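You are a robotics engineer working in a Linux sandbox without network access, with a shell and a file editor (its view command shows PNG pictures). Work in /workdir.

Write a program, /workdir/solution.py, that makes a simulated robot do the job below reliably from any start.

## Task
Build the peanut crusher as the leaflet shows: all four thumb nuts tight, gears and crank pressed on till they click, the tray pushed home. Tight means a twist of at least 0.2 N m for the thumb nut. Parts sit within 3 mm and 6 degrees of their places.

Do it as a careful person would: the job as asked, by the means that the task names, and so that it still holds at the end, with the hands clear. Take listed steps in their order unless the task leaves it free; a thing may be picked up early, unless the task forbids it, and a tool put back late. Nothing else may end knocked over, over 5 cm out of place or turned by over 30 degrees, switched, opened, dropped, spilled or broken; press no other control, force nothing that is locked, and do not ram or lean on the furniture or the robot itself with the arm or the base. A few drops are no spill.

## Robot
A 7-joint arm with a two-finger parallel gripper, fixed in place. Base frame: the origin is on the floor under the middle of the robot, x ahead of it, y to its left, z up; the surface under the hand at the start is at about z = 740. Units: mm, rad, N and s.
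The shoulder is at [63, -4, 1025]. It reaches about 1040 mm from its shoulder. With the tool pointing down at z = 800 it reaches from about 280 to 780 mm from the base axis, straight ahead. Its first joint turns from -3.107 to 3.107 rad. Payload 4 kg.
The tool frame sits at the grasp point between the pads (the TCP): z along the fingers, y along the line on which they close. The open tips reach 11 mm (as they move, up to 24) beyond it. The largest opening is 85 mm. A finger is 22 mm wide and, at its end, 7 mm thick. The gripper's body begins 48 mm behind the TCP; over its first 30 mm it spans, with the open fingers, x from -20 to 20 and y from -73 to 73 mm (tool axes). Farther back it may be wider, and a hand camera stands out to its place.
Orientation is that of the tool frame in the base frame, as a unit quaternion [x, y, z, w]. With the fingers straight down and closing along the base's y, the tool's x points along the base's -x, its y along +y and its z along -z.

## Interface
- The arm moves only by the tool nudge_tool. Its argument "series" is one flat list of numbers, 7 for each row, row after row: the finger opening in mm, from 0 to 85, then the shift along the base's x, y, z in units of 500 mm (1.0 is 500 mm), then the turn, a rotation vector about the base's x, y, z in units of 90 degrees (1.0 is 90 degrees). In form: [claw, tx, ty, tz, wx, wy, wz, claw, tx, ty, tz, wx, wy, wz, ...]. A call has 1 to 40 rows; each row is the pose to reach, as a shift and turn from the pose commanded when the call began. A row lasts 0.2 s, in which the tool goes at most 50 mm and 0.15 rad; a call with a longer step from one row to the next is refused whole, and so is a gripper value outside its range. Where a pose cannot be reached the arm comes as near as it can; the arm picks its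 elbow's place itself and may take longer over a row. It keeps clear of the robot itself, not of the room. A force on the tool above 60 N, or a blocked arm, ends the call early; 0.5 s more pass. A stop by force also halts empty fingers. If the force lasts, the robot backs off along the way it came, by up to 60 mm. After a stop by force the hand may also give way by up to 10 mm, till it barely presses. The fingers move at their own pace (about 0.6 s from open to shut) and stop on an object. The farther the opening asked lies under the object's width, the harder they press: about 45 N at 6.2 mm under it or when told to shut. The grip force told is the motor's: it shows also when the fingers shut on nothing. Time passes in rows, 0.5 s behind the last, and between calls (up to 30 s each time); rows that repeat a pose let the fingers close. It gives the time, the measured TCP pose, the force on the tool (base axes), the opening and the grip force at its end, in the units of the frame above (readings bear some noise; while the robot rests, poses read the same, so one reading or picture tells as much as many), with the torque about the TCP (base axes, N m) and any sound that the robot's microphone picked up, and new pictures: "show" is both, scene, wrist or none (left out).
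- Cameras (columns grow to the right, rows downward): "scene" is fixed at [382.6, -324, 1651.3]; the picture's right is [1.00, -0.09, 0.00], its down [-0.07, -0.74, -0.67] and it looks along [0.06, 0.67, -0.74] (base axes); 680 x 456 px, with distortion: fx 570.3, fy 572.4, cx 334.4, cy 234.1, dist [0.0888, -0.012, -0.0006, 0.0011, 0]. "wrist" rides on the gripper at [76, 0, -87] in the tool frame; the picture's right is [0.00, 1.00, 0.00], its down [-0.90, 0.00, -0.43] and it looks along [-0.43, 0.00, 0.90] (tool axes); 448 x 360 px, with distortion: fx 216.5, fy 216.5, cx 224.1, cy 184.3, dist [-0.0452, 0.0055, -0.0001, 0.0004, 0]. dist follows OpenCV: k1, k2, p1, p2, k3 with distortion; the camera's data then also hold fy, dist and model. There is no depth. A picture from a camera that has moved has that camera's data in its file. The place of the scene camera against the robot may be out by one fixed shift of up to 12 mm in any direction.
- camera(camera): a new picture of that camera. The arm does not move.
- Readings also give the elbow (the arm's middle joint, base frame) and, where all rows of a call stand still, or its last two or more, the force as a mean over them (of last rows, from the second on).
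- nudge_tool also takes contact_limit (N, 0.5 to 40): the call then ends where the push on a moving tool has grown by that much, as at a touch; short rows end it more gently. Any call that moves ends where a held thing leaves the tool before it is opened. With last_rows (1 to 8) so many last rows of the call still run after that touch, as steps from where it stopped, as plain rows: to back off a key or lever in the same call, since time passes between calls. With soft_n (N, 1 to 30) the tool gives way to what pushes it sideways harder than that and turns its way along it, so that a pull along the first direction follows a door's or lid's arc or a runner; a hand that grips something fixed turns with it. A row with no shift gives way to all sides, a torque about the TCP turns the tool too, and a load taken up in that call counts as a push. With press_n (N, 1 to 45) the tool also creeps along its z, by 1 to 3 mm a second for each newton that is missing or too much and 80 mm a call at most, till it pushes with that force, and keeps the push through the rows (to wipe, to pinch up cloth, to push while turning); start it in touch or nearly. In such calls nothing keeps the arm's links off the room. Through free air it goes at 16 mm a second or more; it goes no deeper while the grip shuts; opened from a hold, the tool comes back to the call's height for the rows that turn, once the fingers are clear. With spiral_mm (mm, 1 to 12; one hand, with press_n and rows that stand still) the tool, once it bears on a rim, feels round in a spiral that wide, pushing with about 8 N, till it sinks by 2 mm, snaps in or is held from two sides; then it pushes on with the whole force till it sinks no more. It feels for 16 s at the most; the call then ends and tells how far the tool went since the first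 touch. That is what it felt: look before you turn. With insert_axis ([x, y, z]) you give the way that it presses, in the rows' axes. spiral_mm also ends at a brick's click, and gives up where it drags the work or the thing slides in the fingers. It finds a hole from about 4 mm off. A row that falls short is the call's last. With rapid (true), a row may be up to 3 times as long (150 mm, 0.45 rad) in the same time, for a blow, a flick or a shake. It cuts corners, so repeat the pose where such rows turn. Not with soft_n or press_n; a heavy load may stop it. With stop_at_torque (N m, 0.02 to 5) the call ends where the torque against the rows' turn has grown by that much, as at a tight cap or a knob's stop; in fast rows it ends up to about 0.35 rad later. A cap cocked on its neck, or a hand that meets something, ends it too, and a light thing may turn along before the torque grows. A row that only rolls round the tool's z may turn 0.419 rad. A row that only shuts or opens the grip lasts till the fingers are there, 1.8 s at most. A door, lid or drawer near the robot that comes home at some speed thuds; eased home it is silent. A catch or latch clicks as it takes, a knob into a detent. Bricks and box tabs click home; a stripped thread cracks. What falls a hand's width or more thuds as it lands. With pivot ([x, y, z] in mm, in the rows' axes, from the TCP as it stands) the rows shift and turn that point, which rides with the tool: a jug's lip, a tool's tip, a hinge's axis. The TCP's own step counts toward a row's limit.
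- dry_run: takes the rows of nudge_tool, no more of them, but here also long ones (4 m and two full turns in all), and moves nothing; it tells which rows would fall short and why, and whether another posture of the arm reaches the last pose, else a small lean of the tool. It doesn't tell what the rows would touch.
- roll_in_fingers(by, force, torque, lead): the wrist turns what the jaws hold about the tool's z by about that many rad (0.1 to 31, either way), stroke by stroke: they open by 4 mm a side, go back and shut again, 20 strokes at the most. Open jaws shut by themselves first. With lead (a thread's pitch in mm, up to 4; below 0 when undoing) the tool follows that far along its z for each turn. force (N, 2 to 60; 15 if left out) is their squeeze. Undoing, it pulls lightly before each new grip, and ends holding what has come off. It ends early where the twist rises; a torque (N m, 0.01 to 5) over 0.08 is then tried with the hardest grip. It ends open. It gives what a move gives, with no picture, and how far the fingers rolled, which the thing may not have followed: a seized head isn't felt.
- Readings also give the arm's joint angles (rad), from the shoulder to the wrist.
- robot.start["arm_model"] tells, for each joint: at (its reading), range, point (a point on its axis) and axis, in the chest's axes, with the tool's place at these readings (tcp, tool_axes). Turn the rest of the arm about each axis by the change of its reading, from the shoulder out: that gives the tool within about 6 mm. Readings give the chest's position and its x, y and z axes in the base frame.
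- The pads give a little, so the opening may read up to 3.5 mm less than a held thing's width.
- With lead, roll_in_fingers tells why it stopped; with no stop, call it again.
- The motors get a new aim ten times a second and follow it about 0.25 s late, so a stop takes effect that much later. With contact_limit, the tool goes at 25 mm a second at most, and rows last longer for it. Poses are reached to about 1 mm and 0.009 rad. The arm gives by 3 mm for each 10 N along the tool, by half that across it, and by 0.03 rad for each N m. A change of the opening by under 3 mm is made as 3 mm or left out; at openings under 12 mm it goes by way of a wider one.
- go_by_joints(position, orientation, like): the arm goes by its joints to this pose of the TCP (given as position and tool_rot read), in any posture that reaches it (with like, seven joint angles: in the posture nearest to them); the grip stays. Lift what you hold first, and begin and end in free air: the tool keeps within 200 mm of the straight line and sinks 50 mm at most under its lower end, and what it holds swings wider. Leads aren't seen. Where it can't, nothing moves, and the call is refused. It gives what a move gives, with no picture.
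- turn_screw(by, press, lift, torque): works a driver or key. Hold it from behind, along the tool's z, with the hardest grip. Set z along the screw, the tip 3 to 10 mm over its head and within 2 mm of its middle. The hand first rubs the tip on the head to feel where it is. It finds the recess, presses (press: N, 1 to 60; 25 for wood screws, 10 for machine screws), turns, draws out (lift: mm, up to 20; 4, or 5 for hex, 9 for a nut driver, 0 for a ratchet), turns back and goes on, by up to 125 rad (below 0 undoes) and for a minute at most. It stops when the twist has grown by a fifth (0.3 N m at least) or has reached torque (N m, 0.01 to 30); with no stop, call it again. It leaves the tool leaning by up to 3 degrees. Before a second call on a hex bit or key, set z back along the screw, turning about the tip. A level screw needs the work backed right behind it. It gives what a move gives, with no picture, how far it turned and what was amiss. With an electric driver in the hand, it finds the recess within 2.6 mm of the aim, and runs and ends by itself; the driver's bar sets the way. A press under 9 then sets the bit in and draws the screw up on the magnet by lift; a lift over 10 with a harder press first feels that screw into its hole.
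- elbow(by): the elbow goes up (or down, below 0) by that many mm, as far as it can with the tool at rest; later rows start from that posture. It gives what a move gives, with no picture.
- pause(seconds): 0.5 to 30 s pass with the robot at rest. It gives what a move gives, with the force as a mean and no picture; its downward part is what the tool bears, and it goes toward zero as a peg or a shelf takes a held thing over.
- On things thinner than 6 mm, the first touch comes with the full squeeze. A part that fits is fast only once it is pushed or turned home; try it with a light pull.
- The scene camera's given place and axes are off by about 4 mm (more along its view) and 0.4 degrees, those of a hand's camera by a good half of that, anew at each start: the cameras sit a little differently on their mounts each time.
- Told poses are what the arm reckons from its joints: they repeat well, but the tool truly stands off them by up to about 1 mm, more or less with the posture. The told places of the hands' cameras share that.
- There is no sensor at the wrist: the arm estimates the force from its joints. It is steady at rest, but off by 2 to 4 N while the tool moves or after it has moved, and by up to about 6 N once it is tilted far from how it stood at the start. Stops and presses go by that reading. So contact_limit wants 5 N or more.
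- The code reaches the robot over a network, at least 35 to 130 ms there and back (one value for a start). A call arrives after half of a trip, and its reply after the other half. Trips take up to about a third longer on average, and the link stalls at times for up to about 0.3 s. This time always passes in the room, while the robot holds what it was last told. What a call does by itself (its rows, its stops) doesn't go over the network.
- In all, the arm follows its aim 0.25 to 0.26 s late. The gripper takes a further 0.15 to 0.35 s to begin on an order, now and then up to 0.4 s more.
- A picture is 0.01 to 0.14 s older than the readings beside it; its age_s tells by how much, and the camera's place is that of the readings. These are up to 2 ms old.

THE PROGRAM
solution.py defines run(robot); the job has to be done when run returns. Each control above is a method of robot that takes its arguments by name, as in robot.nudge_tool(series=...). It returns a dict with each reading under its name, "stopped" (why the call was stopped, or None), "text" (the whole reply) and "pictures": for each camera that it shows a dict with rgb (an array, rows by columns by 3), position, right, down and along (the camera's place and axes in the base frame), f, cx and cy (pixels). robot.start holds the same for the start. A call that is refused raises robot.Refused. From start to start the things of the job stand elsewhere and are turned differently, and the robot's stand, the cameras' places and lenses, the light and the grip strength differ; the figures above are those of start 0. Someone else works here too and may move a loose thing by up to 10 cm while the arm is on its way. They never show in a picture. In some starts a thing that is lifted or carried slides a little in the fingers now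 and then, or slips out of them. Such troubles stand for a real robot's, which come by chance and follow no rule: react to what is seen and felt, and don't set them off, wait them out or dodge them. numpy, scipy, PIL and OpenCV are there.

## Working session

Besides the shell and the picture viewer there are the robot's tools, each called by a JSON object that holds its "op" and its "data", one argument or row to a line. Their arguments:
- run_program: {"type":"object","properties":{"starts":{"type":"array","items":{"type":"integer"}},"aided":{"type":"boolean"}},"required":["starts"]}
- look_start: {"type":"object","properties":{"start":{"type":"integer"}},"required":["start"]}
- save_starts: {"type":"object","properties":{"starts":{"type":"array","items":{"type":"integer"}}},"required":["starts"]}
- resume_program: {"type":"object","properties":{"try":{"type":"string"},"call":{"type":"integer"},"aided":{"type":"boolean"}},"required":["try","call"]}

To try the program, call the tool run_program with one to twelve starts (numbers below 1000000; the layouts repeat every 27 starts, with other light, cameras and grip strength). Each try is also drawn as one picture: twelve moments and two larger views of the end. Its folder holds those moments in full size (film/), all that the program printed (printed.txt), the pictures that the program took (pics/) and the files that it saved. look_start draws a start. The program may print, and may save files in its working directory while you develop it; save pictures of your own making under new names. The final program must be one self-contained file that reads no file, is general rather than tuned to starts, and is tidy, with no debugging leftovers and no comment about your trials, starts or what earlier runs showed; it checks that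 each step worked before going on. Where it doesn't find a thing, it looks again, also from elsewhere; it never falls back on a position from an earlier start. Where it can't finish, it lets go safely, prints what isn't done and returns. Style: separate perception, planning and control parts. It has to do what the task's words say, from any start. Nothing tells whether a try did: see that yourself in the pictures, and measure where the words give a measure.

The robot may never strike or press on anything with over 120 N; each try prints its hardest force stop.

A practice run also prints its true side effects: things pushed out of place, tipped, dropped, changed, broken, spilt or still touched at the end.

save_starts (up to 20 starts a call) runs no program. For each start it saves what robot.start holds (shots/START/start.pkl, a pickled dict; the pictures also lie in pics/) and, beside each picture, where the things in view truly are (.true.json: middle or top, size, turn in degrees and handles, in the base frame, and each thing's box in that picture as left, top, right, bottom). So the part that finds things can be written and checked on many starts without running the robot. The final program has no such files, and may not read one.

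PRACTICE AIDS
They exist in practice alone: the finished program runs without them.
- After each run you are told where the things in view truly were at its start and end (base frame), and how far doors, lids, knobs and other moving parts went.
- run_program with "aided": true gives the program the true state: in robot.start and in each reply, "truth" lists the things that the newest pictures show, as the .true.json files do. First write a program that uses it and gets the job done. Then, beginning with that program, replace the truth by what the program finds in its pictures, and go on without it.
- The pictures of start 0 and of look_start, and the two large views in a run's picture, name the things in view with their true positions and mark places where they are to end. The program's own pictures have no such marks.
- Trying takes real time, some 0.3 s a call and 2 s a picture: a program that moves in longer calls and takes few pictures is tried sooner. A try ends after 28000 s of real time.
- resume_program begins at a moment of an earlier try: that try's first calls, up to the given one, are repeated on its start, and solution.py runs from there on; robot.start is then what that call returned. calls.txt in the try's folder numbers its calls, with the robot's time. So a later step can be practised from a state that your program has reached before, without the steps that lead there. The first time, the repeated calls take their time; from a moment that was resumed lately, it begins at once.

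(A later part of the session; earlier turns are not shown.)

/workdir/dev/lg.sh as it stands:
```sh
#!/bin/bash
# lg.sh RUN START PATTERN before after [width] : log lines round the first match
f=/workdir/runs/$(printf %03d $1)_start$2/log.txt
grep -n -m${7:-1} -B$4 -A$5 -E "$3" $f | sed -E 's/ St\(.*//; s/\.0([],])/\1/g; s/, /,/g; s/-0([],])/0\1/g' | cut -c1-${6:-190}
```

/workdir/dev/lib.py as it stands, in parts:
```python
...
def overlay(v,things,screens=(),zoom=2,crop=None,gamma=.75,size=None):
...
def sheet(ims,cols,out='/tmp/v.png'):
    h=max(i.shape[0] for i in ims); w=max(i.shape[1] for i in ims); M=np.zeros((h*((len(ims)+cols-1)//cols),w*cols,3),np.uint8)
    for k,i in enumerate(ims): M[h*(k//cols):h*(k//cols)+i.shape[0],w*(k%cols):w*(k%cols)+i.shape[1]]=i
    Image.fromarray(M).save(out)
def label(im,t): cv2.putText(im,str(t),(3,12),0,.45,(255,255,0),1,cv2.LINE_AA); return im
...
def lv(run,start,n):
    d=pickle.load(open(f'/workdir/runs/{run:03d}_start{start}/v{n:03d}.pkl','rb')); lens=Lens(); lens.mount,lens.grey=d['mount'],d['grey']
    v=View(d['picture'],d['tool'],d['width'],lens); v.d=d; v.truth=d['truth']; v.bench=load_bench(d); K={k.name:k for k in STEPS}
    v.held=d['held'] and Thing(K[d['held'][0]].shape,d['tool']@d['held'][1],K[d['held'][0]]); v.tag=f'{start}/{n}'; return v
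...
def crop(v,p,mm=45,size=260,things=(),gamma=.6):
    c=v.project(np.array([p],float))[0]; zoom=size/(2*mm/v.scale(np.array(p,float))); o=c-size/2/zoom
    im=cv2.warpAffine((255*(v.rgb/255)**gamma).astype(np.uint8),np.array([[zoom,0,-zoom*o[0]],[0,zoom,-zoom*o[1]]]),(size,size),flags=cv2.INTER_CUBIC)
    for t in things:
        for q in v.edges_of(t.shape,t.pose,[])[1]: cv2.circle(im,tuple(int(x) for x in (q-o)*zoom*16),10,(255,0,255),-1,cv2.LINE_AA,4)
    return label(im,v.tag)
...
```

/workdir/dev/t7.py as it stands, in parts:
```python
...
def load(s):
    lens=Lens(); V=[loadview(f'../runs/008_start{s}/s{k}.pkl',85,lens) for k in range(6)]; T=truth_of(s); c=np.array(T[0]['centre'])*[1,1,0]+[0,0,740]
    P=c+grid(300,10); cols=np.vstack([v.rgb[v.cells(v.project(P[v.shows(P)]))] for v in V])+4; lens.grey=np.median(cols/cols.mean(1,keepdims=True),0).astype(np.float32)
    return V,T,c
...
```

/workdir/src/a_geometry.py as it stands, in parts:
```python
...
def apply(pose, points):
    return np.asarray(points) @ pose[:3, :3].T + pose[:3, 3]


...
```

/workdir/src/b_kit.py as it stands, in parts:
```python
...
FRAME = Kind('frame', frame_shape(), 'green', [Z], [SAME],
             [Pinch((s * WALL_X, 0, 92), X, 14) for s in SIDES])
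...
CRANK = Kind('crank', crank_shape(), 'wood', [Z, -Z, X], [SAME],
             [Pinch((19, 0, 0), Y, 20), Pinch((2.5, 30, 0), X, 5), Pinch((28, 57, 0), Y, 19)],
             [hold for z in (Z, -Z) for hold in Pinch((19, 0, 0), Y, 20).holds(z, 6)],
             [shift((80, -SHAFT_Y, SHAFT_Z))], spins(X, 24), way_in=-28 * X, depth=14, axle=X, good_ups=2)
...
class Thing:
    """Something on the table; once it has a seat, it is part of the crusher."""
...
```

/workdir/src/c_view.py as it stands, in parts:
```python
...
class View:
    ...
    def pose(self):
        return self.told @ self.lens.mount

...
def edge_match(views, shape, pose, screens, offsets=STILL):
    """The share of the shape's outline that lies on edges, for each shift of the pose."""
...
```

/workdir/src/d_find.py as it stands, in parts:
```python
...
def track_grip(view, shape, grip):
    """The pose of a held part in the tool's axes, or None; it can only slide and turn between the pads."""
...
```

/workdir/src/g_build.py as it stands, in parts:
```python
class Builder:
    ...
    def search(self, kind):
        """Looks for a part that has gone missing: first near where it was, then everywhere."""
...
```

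View /workdir/runs/030_start147/film.png

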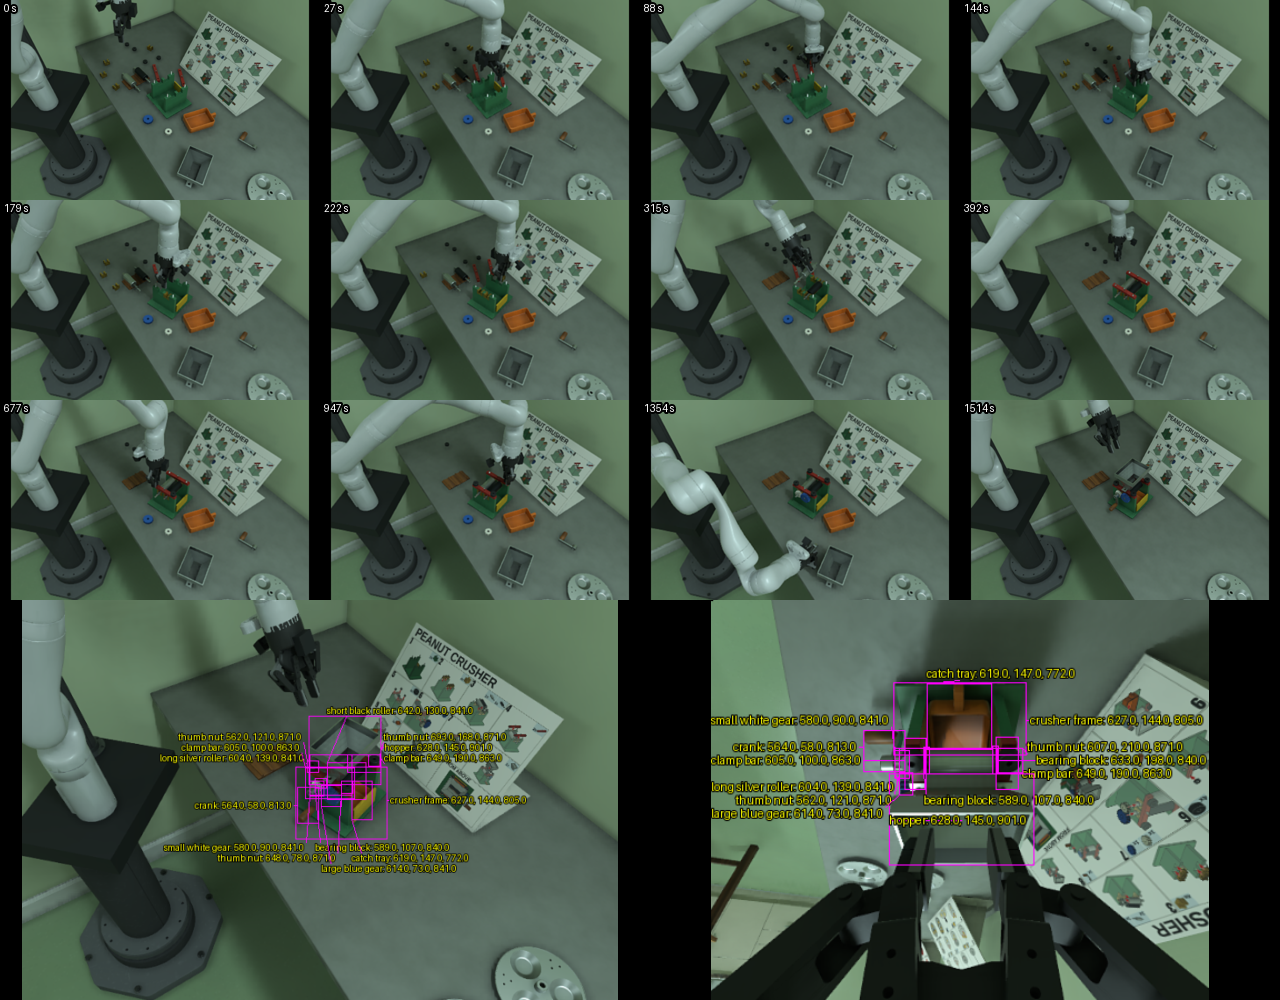

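```bash
cd /workdir/dev && ./lg.sh 30 137 "limit at 60" 12 6; echo; ./lg.sh 30 148 "limit at 60" 12 6; echo ----; ./lg.sh 30 138 "crank is not at" 26 40 170
```

```text
557- > confirm large blue gear@[602.8,90,841.1,134.1,-57.5,-90.3]
558-  view 57
559-  < track_frame [640.8,153.5,739.3,-136,0,-0.1] (0.9s) q 0.71 TRUE [641,153,805] yaw -136.0 err [-0.1,0.4,-0.2]
560-  < seat_in_view [72.5,18.7,101,90,58,90] (0.5s) q 0.51 off [-1.5,0.4,0.7] [0.5,-0.2,-0.7] 
561- > press large blue gear@[601.8,89.5,840.2,-45.9,58.1,90.1]
562-  #321 t1277 4r o15 d[0,0,0] err[0.1,0.2,-0.1]  p[538.5,31.1,839.7] F[-0.7,1.2,3.6] w14.3 q[-0.8,1.3,-0.2,2.1,-1.7,1.4,-0.7]
563-  #322 t1278 2r o15 d[-11.1,-13.1,1.2] err[0.6,-0.4,-0.1]  p[527.9,17.4,840.9] F[-2.2,0.4,4.3] w14.3 q[-0.8,1.3,-0.1,2.1,-1.7,1.5,-0.7]
564-  view 58
565-  < track_frame [640.7,153.8,739,-135.6,0.1,-0.1] (0.8s) q 0.69 TRUE [641,153,805] yaw -136.0 err [-0.3,0.7,-0.5]
566-  #324 t1280 4r o15 d[45,42.8,-1.1] err[-0.4,0,-0.1]  p[572,60.5,839.8] F[-1.4,-0.2,2.9] w14.3 q[-0.7,1.3,-0.2,2.1,-1.8,1.4,-0.8]
567-  #325 t1282 6r o15 d[12.9,12.6,0] err[-3.4,-4.6,0] {'contact_limit': 6} p[581.9,68.5,839.9] F[-3.7,0.2,3.7] w14.3 q[-0.7,1.3,-0.2,2.1,-1.8,1.4,-0.8] STOP stopped in row 6: the force on 
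568-  #326 t1283 2r o15 d[-10,-9.8,0] err[-0.2,0.2,-0.3]  p[571.7,58.9,839.6] F[-1,0.1,4.7] w14.3 q[-0.7,1.3,-0.2,2.1,-1.8,1.4,-0.8]
569:  #327 t1284 3r o15 d[0,0,0.1] err[11.1,11.5,-0.4] {'rapid': False} p[583,70.2,839.5] F[-2.1,-0.2,2.8] w14.3 q[-0.7,1.3,-0.2,2.1,-1.8,1.4,-0.8] HEARD snap STOP stopped in row 2: the forc
570-  #328 t1285 4r o15 d[-39.9,-39.3,0.1] err[-0.2,0,0.7]  p[542.9,30.9,840.3] F[-2.2,0.9,4] w14.3 q[-0.8,1.3,-0.2,2.1,-1.7,1.4,-0.8]
571-  view 59
572-  < track_frame [641.3,153.7,739.3,-135.9,0,-0.1] (0.9s) q 0.70 TRUE [642,153,805] yaw -136.0 err [-0.7,0.6,-0.2]
573-> fit crank [80,-18.7,101,0,0,0]
574- > take crank@[680.5,-119.7,749.8,-64.3,0,0]
575-   #330 t1288 4r o38 d[0,0,0] err[-0.3,-0.2,0.3]  p[542.8,30.7,840] F[-1.9,0.8,4.3] w38.4 q[-0.8,1.3,-0.2,2.1,-1.7,1.4,-0.8]

631- > confirm large blue gear@[487.9,204.8,841.2,-5.7,-73.4,90.7]
632-  view 64
633-  < track_frame [475.1,277.2,739.8,-95.3,-0.1,-0.1] (1.0s) q 0.72 TRUE [475,277,805] yaw -95.0 err [0.2,0.2,0.3]
634-  < seat_in_view [72.5,18.7,101,90,-58,90] (0.6s) q 0.45 off [-1.3,0.6,0.2] [-0.4,-0.5,-0.6] 
635- > press large blue gear@[487.2,203.3,840.8,-5.2,-57.9,89.9]
636-  #354 t1344 4r o15 d[0,0,0] err[-0.4,0.2,0.3]  p[478.1,118.4,841.3] F[-2.1,0.1,3.1] w15.2 q[-0.7,1.3,-0.3,1.8,-1,1.3,-2.1]
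637-  #355 t1345 3r o15 d[-0.9,-18,-0.1] err[-0.4,0.2,0.2]  p[477.1,100.4,841.2] F[-1.1,0.3,2.8] w15.2 q[-0.7,1.3,-0.3,1.7,-1,1.4,-2.3]
638-  view 65
639-  < track_frame [475.3,277.2,740.2,-95.2,0,0] (0.9s) q 0.70 TRUE [475,277,805] yaw -95.0 err [0.3,0.3,0.7]
640-  #357 t1348 4r o15 d[6.2,61.8,0.2] err[-0.3,0.2,-0.7]  p[483.3,162.3,840.6] F[-1,-0.9,3.8] w15.2 q[-0.6,1.3,-0.3,1.8,-1.1,1.3,-2.3]
641-  #358 t1350 6r o15 d[1.7,17.9,0.1] err[0,-5.3,-0.3] {'contact_limit': 6} p[485.2,174.7,841] F[-1.4,-1.5,2.5] w15.2 q[-0.6,1.3,-0.4,1.8,-1.1,1.3,-2.3] STOP stopped in row 6: the force on
642-  #359 t1350 2r o15 d[-1.3,-13.9,0] err[0.4,0.4,0.1]  p[484.3,161.2,841.1] F[-1,0.3,2.7] w15.2 q[-0.6,1.3,-0.3,1.8,-1.1,1.3,-2.3]
643:  #360 t1351 3r o15 d[-0.1,-0.1,0] err[1.3,16.3,-0.4] {'rapid': False} p[485.2,177.1,840.6] F[-0.1,-0.7,2.5] w15.2 q[-0.6,1.3,-0.4,1.8,-1.2,1.3,-2.3] HEARD snap STOP stopped in row 2: th
644-  #361 t1353 4r o15 d[-5.2,-55.8,-0.1] err[0,-0.8,-0.6]  p[480,120.5,839.9] F[-1.1,0.5,2.5] w15.2 q[-0.7,1.3,-0.3,1.8,-1.1,1.4,-2.3]
645-  view 66
646-  < track_frame [475.6,277.8,740,-95,0,0] (0.8s) q 0.70 TRUE [476,278,805] yaw -95.0 err [-0.4,-0.2,0.5]
647-> fit crank [80,-18.7,101,0,0,0]
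648- > take crank@[687.5,53.7,750.1,-149.1,0,0]
649-   #363 t1356 4r o38 d[0,0,0] err[0,-0.4,-0.5]  p[480,120.8,839.9] F[-1.2,0.5,2.6] w38.5 q[-0.7,1.3,-0.3,1.8,-1.1,1.4,-2.3]
----
668- > insert
669-  #383 t1408 15r o13 d[36.2,48.3,30.4] err[0.1,0.7,0.2]  p[569.2,-211.4,829.2] F[-0.1,-0.8,-1.2] w19.9 q[-0.6,0.8,-0.4,1.4,0.4,1,-0.3]
670-  #384 t1411 15r o13 d[27.8,52.3,76.9] err[-0.3,0,-0.3]  p[596.6,-159.6,905.7] F[-0.6,0.3,-0.3] w19.9 q[-0.7,0.9,-0.8,1.3,0.6,1.3,1]
671-  #385 t1413 3r o13 d[0.1,0,-46.6] err[-0.5,0.3,-0.6]  p[596.4,-159.3,858.7] F[-0.6,-2,-1.1] w19.9 q[-0.7,0.9,-0.8,1.3,0.7,1.2,1]
672-   view 67
673-   < track_grip [18.1,0.2,17.6,-180,6.3,179.8] (0.1s) q 0.65 slid [-0.97,0.21,-0.65] [0.2,-6.3,0]
674-   < track_frame [666,-48.6,741.1,-113.2,0,0] (5.7s) q 0.52 TRUE [665,-49,805] yaw -113.0 err [1.1,0.5,1.6]
675-  < aim
676-  #387 t1420 2r o13 d[5.4,10.1,-1.6] err[0.1,-0.1,-0.1]  p[602.4,-149.5,857.5] F[-1.4,0.4,0.8] w19.9 q[-0.8,0.9,-0.9,1.3,0.6,1.1,1]
677-  #388 t1422 7r o13 d[8.2,19.3,0] err[-2.7,-5.9,0.8] {'contact_limit': 8} p[607.8,-136,858.4] F[1.1,-1.5,0.6] w19.9 q[-0.7,0.9,-0.9,1.3,0.6,1.1,1] STOP stopped in row
678-  #389 t1424 4r o38 d[0,0,0] err[-0.3,-1,-0.3]  p[607.5,-137,858.1] F[-0.2,-1.5,0.4] w37.7 q[-0.7,0.9,-0.9,1.3,0.6,1.1,1]
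679-  #390 t1426 5r o38 d[-3.5,-7.6,69.4] err[0,-0.5,0.4]  p[604.3,-144.3,928.1] F[-0.4,-1.1,1.5] w37.7 q[-0.7,0.9,-0.9,1.2,0.6,1.3,1.1]
680- > confirm crank@[615.9,-117.9,842.9,-113.2,-0.2,0]
681-  view 68
682-  < track_frame [665.4,-48.4,740.6,-113.3,0,0] (1.0s) q 0.61 TRUE [665,-49,805] yaw -113.0 err [0.4,0.7,1.1]
683-  < seat_in_view None (0.2s) 
684-  #392 t1430 4r o85 d[0,0,0] err[-0.1,-0.4,-0.2]  p[604.2,-144.3,927.6] F[-0.4,-1,1.6] w84.7 q[-0.7,0.9,-0.9,1.2,0.6,1.3,1.1]
685-  #393 t1432 JOINTS err[0.9,-0.1,0.3] dq0.04  p[608.3,-142.6,928] F[0.4,0,-0.6] w84.7 q[-0.5,0.8,-0.5,1.1,0.3,1.4,1.2]
686-  #394 t1434 JOINTS err[-0.1,0.2,0.7] dq0.07  p[638.4,-140.5,935.8] F[-0.3,-0.2,-0.1] w84.7 q[-0.2,0.8,0.1,1.1,-0.1,1.3,1.3]
687-  view 69
688-  < track_frame [665.4,-48.4,740.5,-113.3,0,0.1] (1.0s) q 0.67 TRUE [665,-49,805] yaw -113.0 err [0.3,0.6,1]
689-  < seat_in_view None (0.3s) 
690-  #396 t1444 JOINTS err[-0.1,0.1,0] dq0.08  p[630.8,-159.2,934.9] F[1,0.8,2.6] w84.7 q[-0.3,0.8,0,1.1,0,1.3,-1.3]
691-  view 70
692-  < track_frame [665.1,-47.7,740.4,-113.2,0,0.1] (1.0s) q 0.68 TRUE [665,-49,805] yaw -113.0 err [0,1.4,0.9]
693-  < seat_in_view None (0.2s) 
694: ! confirm Setback the crank is not at its seat
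695-! fit Setback the crank is not at its seat
696-> search crank
697- #398 t1447 2r o85 d[-0.1,0.1,0] err[0,0,0]  p[630.8,-159.2,934.9] F[0.9,0.7,2.5] w84.7 q[-0.3,0.8,0,1.1,0,1.3,-1.3]
698- #399 t1455 JOINTS err[0.3,-0.2,0] dq0.08  p[666.6,-91.8,950.8] F[0.7,-0.9,0.4] w84.7 q[-0.1,0.8,0.1,0.9,0,1.4,1.2]
699- view 71
700- #401 t1463 JOINTS err[0.5,-0.3,0.6] dq0.08  p[631.2,-214.9,951.4] F[-0.1,-1.2,0.2] w84.7 q[-0.4,0.8,0,1,0,1.4,-1.2]
701- view 72
702- < find_parts [crank@[700.1,-196.1,750,-135.2,0,180]] (1.5s) 
703- #403 t1473 JOINTS err[0,0,0.3] dq0.07  p[658.6,-190.1,912.7] F[-0.4,0.5,0.6] w84.7 q[-0.3,0.9,0,0.9,0,1.3,1.3]
704- #404 t1475 JOINTS err[0.3,-0.5,0] dq0.06  p[663.8,-184.6,843.1] F[0.1,-1.6,2.1] w84.7 q[-0.3,0.9,0,1,0,1.2,1.9]
705- view 73
706- #406 t1478 JOINTS err[-0.2,-0.4,0.1] dq0.16  p[663.3,-188.3,915.8] F[-0.8,0.5,-0.2] w84.7 q[-0.3,0.9,0,0.9,0,1.4,1.3]
707- #407 t1482 JOINTS err[0,0.1,0.3] dq0.17  p[662.4,-196.2,931.1] F[-1.1,-0.1,2] w84.7 q[-0.3,0.9,0,0.9,0,1.4,0]
708- #408 t1484 JOINTS err[0.2,0,0.5] dq0.14  p[662.2,-199,922.5] F[0.6,0,0.6] w84.7 q[-0.3,0.9,0,0.9,0,1.4,-0.4]
709- #409 t1487 JOINTS err[0.3,-0.5,0] dq0.07  p[661.2,-204.7,843.1] F[0.5,-0.3,2.9] w84.7 q[-0.3,1,0,1,0,1.2,-1.2]
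710- view 74
711- < locate_fallen [0.56,[699.9,-195.3,750.4,-134.5,0,180]] (16.0s) 
712-> fit crank [80,-18.7,101,0,0,0]
713- > take crank@[699.9,-195.3,750.4,-134.5,0,180]
714-   #411 t1506 4r o38 d[0,0,0] err[0.3,-0.5,0.2]  p[661.3,-204.8,843.3] F[0.5,0,3.1] w38.4 q[-0.3,1,0,1,0,1.2,-1.2]
715-   #412 t1509 JOINTS err[0.1,-0.3,-0.2] dq0.08  p[686.7,-209.2,872.2] F[0.7,-1.2,0.7] w38.4 q[-0.3,1,0,0.8,0,1.3,-2]
716-   #413 t1510 3r o38 d[0,0.1,-33.6] err[-0.1,0.2,0.5]  p[686.5,-208.7,839.2] F[0.2,-1.2,3.8] w38.4 q[-0.3,1,0,0.8,0,1.3,-2]
717-   view 75
718-   < sight [700.1,-195.2,750.3,-134.9,0,180] (0.6s) q 0.65 moved [0.2,0.3,0] 
719-  < approach Move(crank@[700.1,-195.2,750.3,-134.9,0,180]
720-  > close_on crank@[700.1,-195.2,750.3,-134.9,0,180]
721-   #415 t1512 3r o38 d[0.1,0.2,-40.1] err[-0.1,0.2,-0.6]  p[686.6,-208.5,798.1] F[0.3,0.2,2.2] w38.4 q[-0.3,1.1,0,0.9,0,1.2,-2]
722-   #416 t1514 5r o38 d[0,0,-29.9] err[-0.3,0.4,-0.3] {'contact_limit': 10} p[686.4,-208.3,768.4] F[-1,-0.8,1.8] w38.4 q[-0.3,1.1,0,0.9,0,1.1,-2]
723-   #417 t1516 4r o13 d[0,0,0] err[-0.3,0.4,0]  p[686.4,-208.2,768.6] F[-1.2,-0.4,1.8] w19.9 q[-0.3,1.1,0,0.9,0,1.1,-2]
724-  < close_on True (0.0s) 
725-  #418 t1517 4r o13 d[0.1,-0.2,30.1] err[0.2,0.1,0.2]  p[686.9,-208.6,798.9] F[-0.3,1.5,-0.2] w19.9 q[-0.3,1.1,0,0.9,0,1.2,-2]
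726- < take Move(crank@[700.1,-195.2,750.3,-134.9,0,180]
727- > insert
728-  #419 t1519 5r o13 d[0.1,0.1,110.3] err[0,-0.2,0.4]  p[686.9,-208.8,909.4] F[1.2,0.7,-1.4] w19.9 q[-0.3,1,0.1,0.7,-0.1,1.4,-2]
729-  #420 t1520 5r o13 d[-89,51.6,-2.3] err[-0.5,-0.1,0.2]  p[597.4,-157.1,907] F[1.2,0,-0.2] w19.9 q[-0.3,0.7,-0.1,1.3,0,1.2,-1.7]
730-  #421 t1522 3r o13 d[0.1,0,-47.5] err[0,0,0.2]  p[597.9,-157,859.5] F[-0.5,0.9,1.6] w19.9 q[-0.3,0.8,0,1.3,0,1,-1.7]
731-   view 76
732-   < track_grip [-18.7,0,17.1,0.4,-1,-0.8] (0.1s) q 0.62 slid [0.16,-0.04,-1.2] [-0.8,-1,0.4]
733-   < track_frame [665.9,-46.8,740.2,-113.2,0,0.1] (5.6s) q 0.64 TRUE [665,-49,805] yaw -113.0 err [0.8,2.2,0.7]
734-  < aim
```

```bash
cd /workdir/dev && python3 - <<'EOF'
import pickle,glob
for s in (147,145):
    f=sorted(glob.glob(f'/workdir/runs/030_start{s}/v*.pkl'))
    for g in f[-8:]:
        d=pickle.load(open(g,'rb'))
        print(s,g[-8:],[{k:v for k,v in t.items() if k!='box'} for t in d['truth'] if t['name']=='crank'])
EOF
```

```text
147 v065.pkl []
147 v066.pkl []
147 v067.pkl []
147 v068.pkl []
147 v069.pkl []
147 v070.pkl []
147 v071.pkl []
147 v072.pkl []
145 v068.pkl []
145 v069.pkl []
145 v070.pkl []
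145 v071.pkl []
145 v072.pkl []
145 v073.pkl []
145 v074.pkl []
145 v075.pkl []
```

```bash
cd /workdir/dev && ./lg.sh 30 138 "fit crank" 0 22 200 | cut -c1-200; ./lg.sh 30 142 "crank is not at" 30 1 200;  python3 - <<'EOF'
exec(open('lib.py').read())
ims=[]
for s,ns in ((138,(66,67,68)),):
    for n in ns:
        v=lv(30,s,n); T=v.bench.things+([v.held] if v.held else []); ims.append(label(overlay(v,[t for t in T if t.kind in (CRANK,FRAME)],T,1.3),v.tag))
sheet(ims,3)
EOF
```

```text
650:> fit crank [80,-18.7,101,0,0,0]
651- > take crank@[523,-277,750.1,58.8,0,0]
652-   #372 t1384 4r o38 d[0,0,0] err[-0.3,-0.1,0.1]  p[612.7,-214.6,842.1] F[-2.9,2.5,3.1] w37.7 q[-1,1.6,-0.4,0.8,-0.9,1.7,1.2]
653-   #373 t1386 2r o38 d[-0.2,-0.1,6.4] err[-0.1,0,-0.1]  p[612.6,-214.6,848.4] F[-3.7,1.5,1.9] w37.7 q[-1,1.5,-0.4,0.8,-0.9,1.7,1.2]
654-   #374 t1388 JOINTS err[0.3,0.3,-0.2] dq0.15  p[609,-172.8,917.2] F[-1.8,1.4,1.1] w37.7 q[-1,1.3,-0.5,0.9,-0.6,1.6,0.5]
655-   #375 t1391 JOINTS err[0.1,-0.5,0.5] dq0.18  p[587.2,-163.2,916.2] F[-1.9,1,1.4] w37.7 q[-0.8,1.1,-0.4,1,-0.5,1.6,-0.1]
656-   #376 t1394 JOINTS err[0,0.3,0.8] dq0.19  p[562.1,-185.3,895.1] F[-0.2,-0.5,1.3] w37.7 q[-0.8,0.9,-0.4,1.1,-0.2,1.4,-0.7]
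657-   #377 t1397 JOINTS err[0.2,-0.5,0.3] dq0.02  p[533,-261.2,838.7] F[-1.3,0.1,0.6] w37.7 q[-0.5,0.7,0,1.5,0,0.9,-1.6]
658-   view 66
659-   < sight [523.1,-276.6,750.1,59.2,0,0] (0.6s) q 0.71 moved [-0.2,0.3,0] 
660-  < approach Move(crank@[523.1,-276.6,750.1,59.2,0,0]
661-  > close_on crank@[523.1,-276.6,750.1,59.2,0,0]
662-   #379 t1399 3r o38 d[0,0.5,-40] err[0,0.2,0.1]  p[532.8,-260.1,798.5] F[-0.5,-0.9,1.9] w37.7 q[-0.5,0.8,0,1.5,0,0.9,-1.6]
663-   #380 t1401 5r o38 d[0,0,-30] err[0.5,-0.1,-0.3] {'contact_limit': 10} p[533.3,-260.4,768.1] F[-0.6,1,1.7] w37.7 q[-0.5,0.9,0,1.5,0,0.8,-1.6]
664-   #381 t1403 4r o13 d[0,0,0] err[0.3,-0.2,0]  p[533.2,-260.5,768.3] F[-0.7,0.6,1.7] w19.9 q[-0.5,0.9,0,1.5,0,0.8,-1.6]
665-  < close_on True (0.0s) 
666-  #382 t1404 4r o13 d[-0.2,0.1,30.1] err[0.5,-0.3,0.7]  p[533.3,-260.6,799.1] F[0.6,0,0.6] w19.9 q[-0.5,0.8,0,1.5,0,0.9,-1.6]
667- < take Move(crank@[523.1,-276.6,750.1,59.2,0,0]
668- > insert
669-  #383 t1408 15r o13 d[36.2,48.3,30.4] err[0.1,0.7,0.2]  p[569.2,-211.4,829.2] F[-0.1,-0.8,-1.2] w19.9 q[-0.6,0.8,-0.4,1.4,0.4,1,-0.3]
670-  #384 t1411 15r o13 d[27.8,52.3,76.9] err[-0.3,0,-0.3]  p[596.6,-159.6,905.7] F[-0.6,0.3,-0.3] w19.9 q[-0.7,0.9,-0.8,1.3,0.6,1.3,1]
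671-  #385 t1413 3r o13 d[0.1,0,-46.6] err[-0.5,0.3,-0.6]  p[596.4,-159.3,858.7] F[-0.6,-2,-1.1] w19.9 q[-0.7,0.9,-0.8,1.3,0.7,1.2,1]
672-   view 67
592-   #346 t1337 5r o38 d[0,-0.1,-30] err[-0.8,0.3,0] {'contact_limit': 10} p[571.8,16.4,768.5] F[-1.2,0.8,-0.2] w38.4 q[0,0.8,0,1.6,0,0.7,-0.7]
593-   #347 t1340 4r o13 d[0,0,0] err[-0.1,0.4,0.5]  p[572.3,16.5,769] F[-1.8,1.5,-1.6] w20.1 q[0,0.8,0,1.6,0,0.7,-0.7]
594-  < close_on True (0.0s) 
595-  #348 t1341 3r o13 d[0.2,-0.1,29.9] err[-0.3,-0.8,0.3]  p[572.3,15.3,798.8] F[-1.2,-0.6,-4.1] w20.1 q[0,0.8,0,1.6,0,0.8,-0.7]
596- < take Move(crank@[558.7,29,750.2,-42.8,0,0]
597- > insert
598-  #349 t1342 5r o13 d[-0.2,-0.6,106.9] err[0.1,0,0.7]  p[572.4,15.3,906.2] F[-1.4,0.2,-4.3] w20.1 q[0.1,0.6,0,1.5,0,1.1,-0.7]
599-  #350 t1346 15r o13 d[-33.7,81.5,1.5] err[-0.3,0.2,-0.4]  p[538.3,97,906.7] F[0.1,-1.1,-2.8] w20.1 q[0.5,0.6,0.5,1.6,-0.3,1,-2.3]
600-  #351 t1347 3r o13 d[0.1,0,-47.7] err[0,-0.3,0]  p[538.6,96.5,859.3] F[-1.2,-0.4,-2.8] w20.1 q[0.5,0.6,0.4,1.6,-0.3,0.9,-2.3]
601-   view 64
602-   < track_grip [-21.7,0,20.5,-0.2,6,-178.9] (0.1s) q 0.59 slid [-3.17,-0.04,1.69] [1.1,6,-0.2]
603-   < track_frame [640.8,174.5,739.3,-134.4,0,0] (0.5s) q 0.58 TRUE [641,174,805] yaw -136.0 err [-0.2,0.4,-0.2]
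604-  < aim
605-  #353 t1349 2r o13 d[3.8,3.6,-1] err[0.4,0.3,0.1]  p[542.8,100.7,858.4] F[-0.7,-0.1,-4.1] w20.1 q[0.4,0.6,0.4,1.7,-0.4,0.8,-2.2]
606-  #354 t1351 7r o13 d[14.6,14.9,0] err[-0.2,-0.2,0.7] {'contact_limit': 8} p[556.9,115.2,859] F[-4.1,-3.7,-2.5] w20.1 q[0.4,0.6,0.4,1.6,-0.4,0.9,-2.2]
607-  #355 t1353 4r o38 d[0,0,0] err[-0.2,-0.2,-0.6]  p[556.9,115.1,857.9] F[-2.2,-1.9,-2.6] w38.1 q[0.4,0.6,0.3,1.7,-0.4,0.9,-2.2]
608-  #356 t1355 5r o38 d[-4.1,-6.4,69.2] err[0.2,-0.1,0.1]  p[553.2,108.8,927.6] F[-1.8,-0.3,-3.6] w38.1 q[0.4,0.5,0.4,1.6,-0.3,1,-2.3]
609- > confirm crank@[573.3,132.2,840.7,-134.5,-0.3,0.1]
610-  view 65
611-  < track_frame [642.8,173.9,740.4,-135.6,0,0] (1.0s) q 0.63 TRUE [641,174,805] yaw -136.0 err [1.7,-0.1,0.9]
612-  < seat_in_view None (0.2s) 
613-  #358 t1359 4r o85 d[0,0,0] err[0.1,-0.1,-0.2]  p[553.1,108.8,927.3] F[-1.7,-0.5,-3.6] w85.2 q[0.4,0.5,0.4,1.6,-0.3,1,-2.3]
614-  #359 t1370 JOINTS err[-0.1,0,0.7] dq0.08  p[575,103.5,935.6] F[-1.8,-0.4,-1.6] w85.2 q[0.1,0.6,-0.1,1.4,0,1.2,1.3]
615-  view 66
616-  < track_frame [641.9,174.2,740.8,-135.5,0,-0.1] (0.9s) q 0.63 TRUE [641,174,805] yaw -136.0 err [1,0.1,1.3]
617-  < seat_in_view None (0.3s) 
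618-  #361 t1380 JOINTS err[-0.1,-0.4,0.1] dq0.08  p[577.3,83.6,935.4] F[0.1,-0.6,-3.1] w85.2 q[0.2,0.6,0.1,1.4,-0.1,1.2,-1.2]
619-  view 67
620-  < track_frame [642.1,174,740.5,-135.6,0,0] (0.9s) q 0.67 TRUE [641,174,805] yaw -136.0 err [1.1,0,1]
621-  < seat_in_view None (0.2s) 
622: ! confirm Setback the crank is not at its seat
623-! fit Setback the crank is not at its seat
```

View /tmp/v.png

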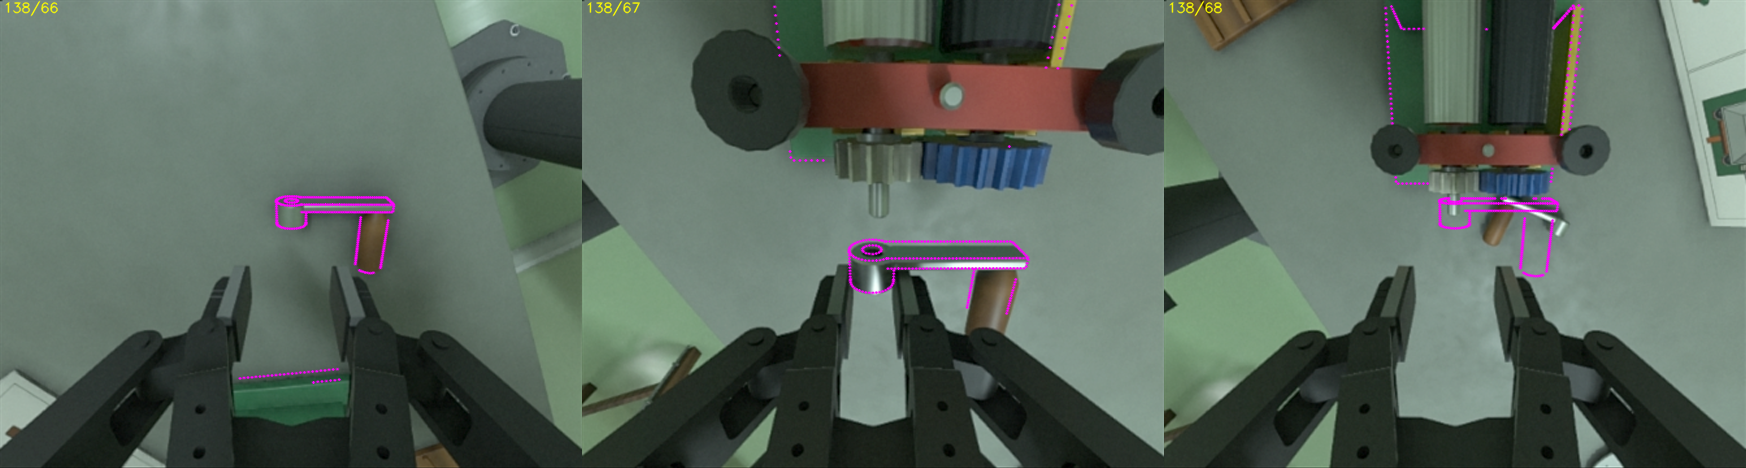

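```bash
cd /workdir/dev && python3 - <<'EOF'
import re,glob
for f in sorted(glob.glob('/workdir/runs/0[23][08]_start*/log.txt')):
    L=open(f).read().split('\n')
    on=False
    for i,l in enumerate(L):
        if '> fit ' in l: on='crank' in l
        if on and 'track_grip' in l:
            v=L[i-1].split()[-1]
            c=[x for x in L[i:i+9] if 'contact_limit' in x or 'press_n' in x]
            s=[x for x in L[i:i+16] if 'seat_in_view' in x][:1]
            print(f[14:26],v,l.split(') q')[-1],'|',[re.search(r'err\[[^]]*\]',x).group(0)+('S' if 'STOP' in x else '') for x in c],'|',[x.split(')')[-1][:50] for x in s])
EOF
```

```text
028_start128 63  0.66 slid [-1.92, -0.01, 1.08] [-0.9, -4.4, 0.3] | ['err[-2.0, -5.4, -0.4]S'] | [' q 0.46 off [-1.4, 1.3, 1.6] [-1.7, 2.2, -0.4] ']
028_start129 63  0.58 slid [0.19, -0.14, -0.65] [0.5, -1.0, -0.3] | ['err[-1.5, -3.5, -0.3]'] | [' q 0.60 off [-0.5, 0.1, -0.4] [0.8, -0.2, -0.0] ']
028_start130 68  0.67 slid [-0.27, 0.11, 0.13] [-0.1, 0.6, 0.2] | ['err[0.0, 0.3, 3.8]S'] | []
028_start130 70  0.69 slid [-0.81, 0.22, -1.06] [-0.1, -1.5, 0.1] | ['err[-0.4, -16.4, 1.1]S', 'err[0.7, 13.3, 1.1]S'] | [' q 0.56 off [-0.8, 0.2, 1.2] [1.4, -0.2, 0.4] ']
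028_start132 65  0.59 slid [-2.44, -0.18, -0.45] [0.3, 1.4, -0.2] | ['err[-3.2, -3.3, 1.1]S'] | [' q 0.59 off [-0.2, 0.2, -0.1] [-0.2, 1.3, -0.8] ']
028_start133 69  0.50 slid [-1.1, -0.05, -1.66] [0.5, -0.8, -0.3] | ['err[-0.2, -0.3, 5.2]S'] | []
028_start133 71  0.55 slid [-2.07, 0.05, -0.86] [0.7, 0.3, -0.2] | ['err[-4.7, -0.2, 1.0]S'] | [' q 0.56 off [0.3, -0.1, -0.3] [0.4, 0.1, 0.9] ']
030_start137 61  0.62 slid [0.8, -0.27, -1.01] [1.0, -1.2, -0.3] | ['err[-0.4, -1.0, 1.5]'] | [' q 0.61 off [0.2, 0.2, 0.3] [0.1, 0.4, 0.1] ']
030_start138 67  0.65 slid [-0.97, 0.21, -0.65] [0.2, -6.3, 0.0] | ['err[-2.7, -5.9, 0.8]S'] | [' ']
030_start138 76  0.62 slid [0.16, -0.04, -1.2] [-0.8, -1.0, 0.4] | ['err[-1.2, -4.1, 1.5]S'] | [' q 0.61 off [0.4, -0.3, 0.3] [0.7, 0.4, -0.6] ']
030_start139 74  0.64 slid [-1.01, -0.26, -2.51] [0.5, -2.6, -0.1] | ['err[-9.6, -11.5, -0.6]S', 'err[9.4, 12.0, 3.1]S'] | [' q 0.62 off [-0.0, -0.3, -0.9] [-0.9, 0.2, -0.9] ']
030_start140 59  0.65 slid [-1.12, -0.09, -3.44] [-0.5, 0.1, 0.3] | ['err[-0.7, -14.0, 0.2]S', 'err[2.7, 16.1, 3.6]S'] | [' q 0.62 off [0.1, -0.5, -0.7] [0.8, 0.1, 1.6] ']
030_start141 76  0.61 slid [0.13, 0.35, 1.24] [0.0, 4.2, 0.2] | ['err[0.3, -0.0, 6.5]S'] | []
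030_start141 78  0.71 slid [-0.63, 0.15, 0.82] [-0.4, -3.5, -0.0] | ['err[-3.6, -2.6, -0.2]'] | [' q 0.55 off [-0.4, -0.3, 0.4] [-0.3, 0.1, 0.5] ']
030_start142 64  0.59 slid [-3.17, -0.04, 1.69] [1.1, 6.0, -0.2] | ['err[-0.2, -0.2, 0.7]'] | [' ']
030_start142 73  0.48 slid [-0.07, 0.13, -10.56] [0.4, -12.8, 0.0] | ['err[-0.3, 0.1, 11.8]S'] | []
030_start142 75  0.60 slid [0.54, 0.03, -1.44] [-0.2, -1.0, 0.3] | ['err[-1.9, -1.9, 0.7]'] | [' q 0.60 off [-0.2, 0.4, 0.2] [0.6, 0.6, -0.3] ']
030_start143 63  0.59 slid [0.19, -0.11, -0.63] [-1.5, 2.4, 0.4] | ['err[0.2, 0.0, 5.1]S'] | []
030_start143 65  0.66 slid [-1.81, -0.11, 0.96] [0.4, -7.3, -0.2] | ['err[1.0, -3.7, 0.2]'] | [' q 0.63 off [-1.4, 0.4, 1.7] [0.7, -0.2, 0.0] ']
030_start144 98  0.65 slid [-1.12, -0.2, -1.58] [0.1, -1.2, 0.3] | ['err[-3.2, -8.4, 0.9]S', 'err[3.8, 6.7, 5.7]S'] | [' q 0.61 off [0.3, 0.5, 0.1] [0.2, 0.5, -0.2] ']
030_start145 66  0.70 slid [-0.6, 0.33, 1.14] [-1.0, -2.2, 0.3] | ['err[-2.9, -17.5, 0.1]S', 'err[3.9, 14.2, -1.5]S'] | [' q 0.56 off [-1.3, 0.4, 0.9] [-0.7, -0.1, 0.7] ']
030_start146 107  0.71 slid [0.95, -0.05, 3.85] [0.0, -1.0, -0.6] | ['err[0.2, 0.0, 1.0]'] | []
030_start146 109  0.65 slid [0.14, -0.03, -1.34] [0.2, -1.4, 0.3] | ['err[-1.7, -0.5, 0.6]'] | [' q 0.64 off [-0.3, -0.1, 0.2] [1.5, 0.4, 0.2] ']
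030_start147 61  0.60 slid [0.18, -0.01, 0.21] [0.2, -2.6, -0.1] | ['err[0.0, 0.1, 6.3]S'] | []
030_start147 63  0.70 slid [-0.72, -0.05, -1.53] [-0.0, -2.9, -0.1] | ['err[-7.4, -13.9, -0.0]S', 'err[6.5, 11.5, 1.8]S'] | [' q 0.59 off [-1.0, 0.5, 1.1] [-1.8, -0.1, -0.6] ']
030_start148 68  0.61 slid [-2.24, -0.18, -0.2] [0.5, -0.4, -0.0] | ['err[-0.1, -1.1, 0.5]'] | [' q 0.64 off [0.1, -0.1, -0.8] [1.1, 0.4, -0.4] ']
```

```bash
cd /workdir/dev && python3 - <<'EOF'
exec(open('lib.py').read())
ims=[[],[]]
for s,n in ((138,67),(142,64),(143,65),(137,61)):
    v=lv(30,s,n); h=v.held; grip=inv(v.hand.pose)@h.pose
    g=track_grip(v,h.shape,grip); t=Thing(h.shape,v.hand.pose@g)
    c=apply(h.pose,(15,28,0))
    for k,x in enumerate((h,t)): ims[k].append(label(crop(v,c,50,440,[x],gamma=.7),'            %.2f'%edge_match([v],x.shape,x.pose,())[0]))
sheet(ims[0]+ims[1],4)
EOF
```

```text
(no output)
```

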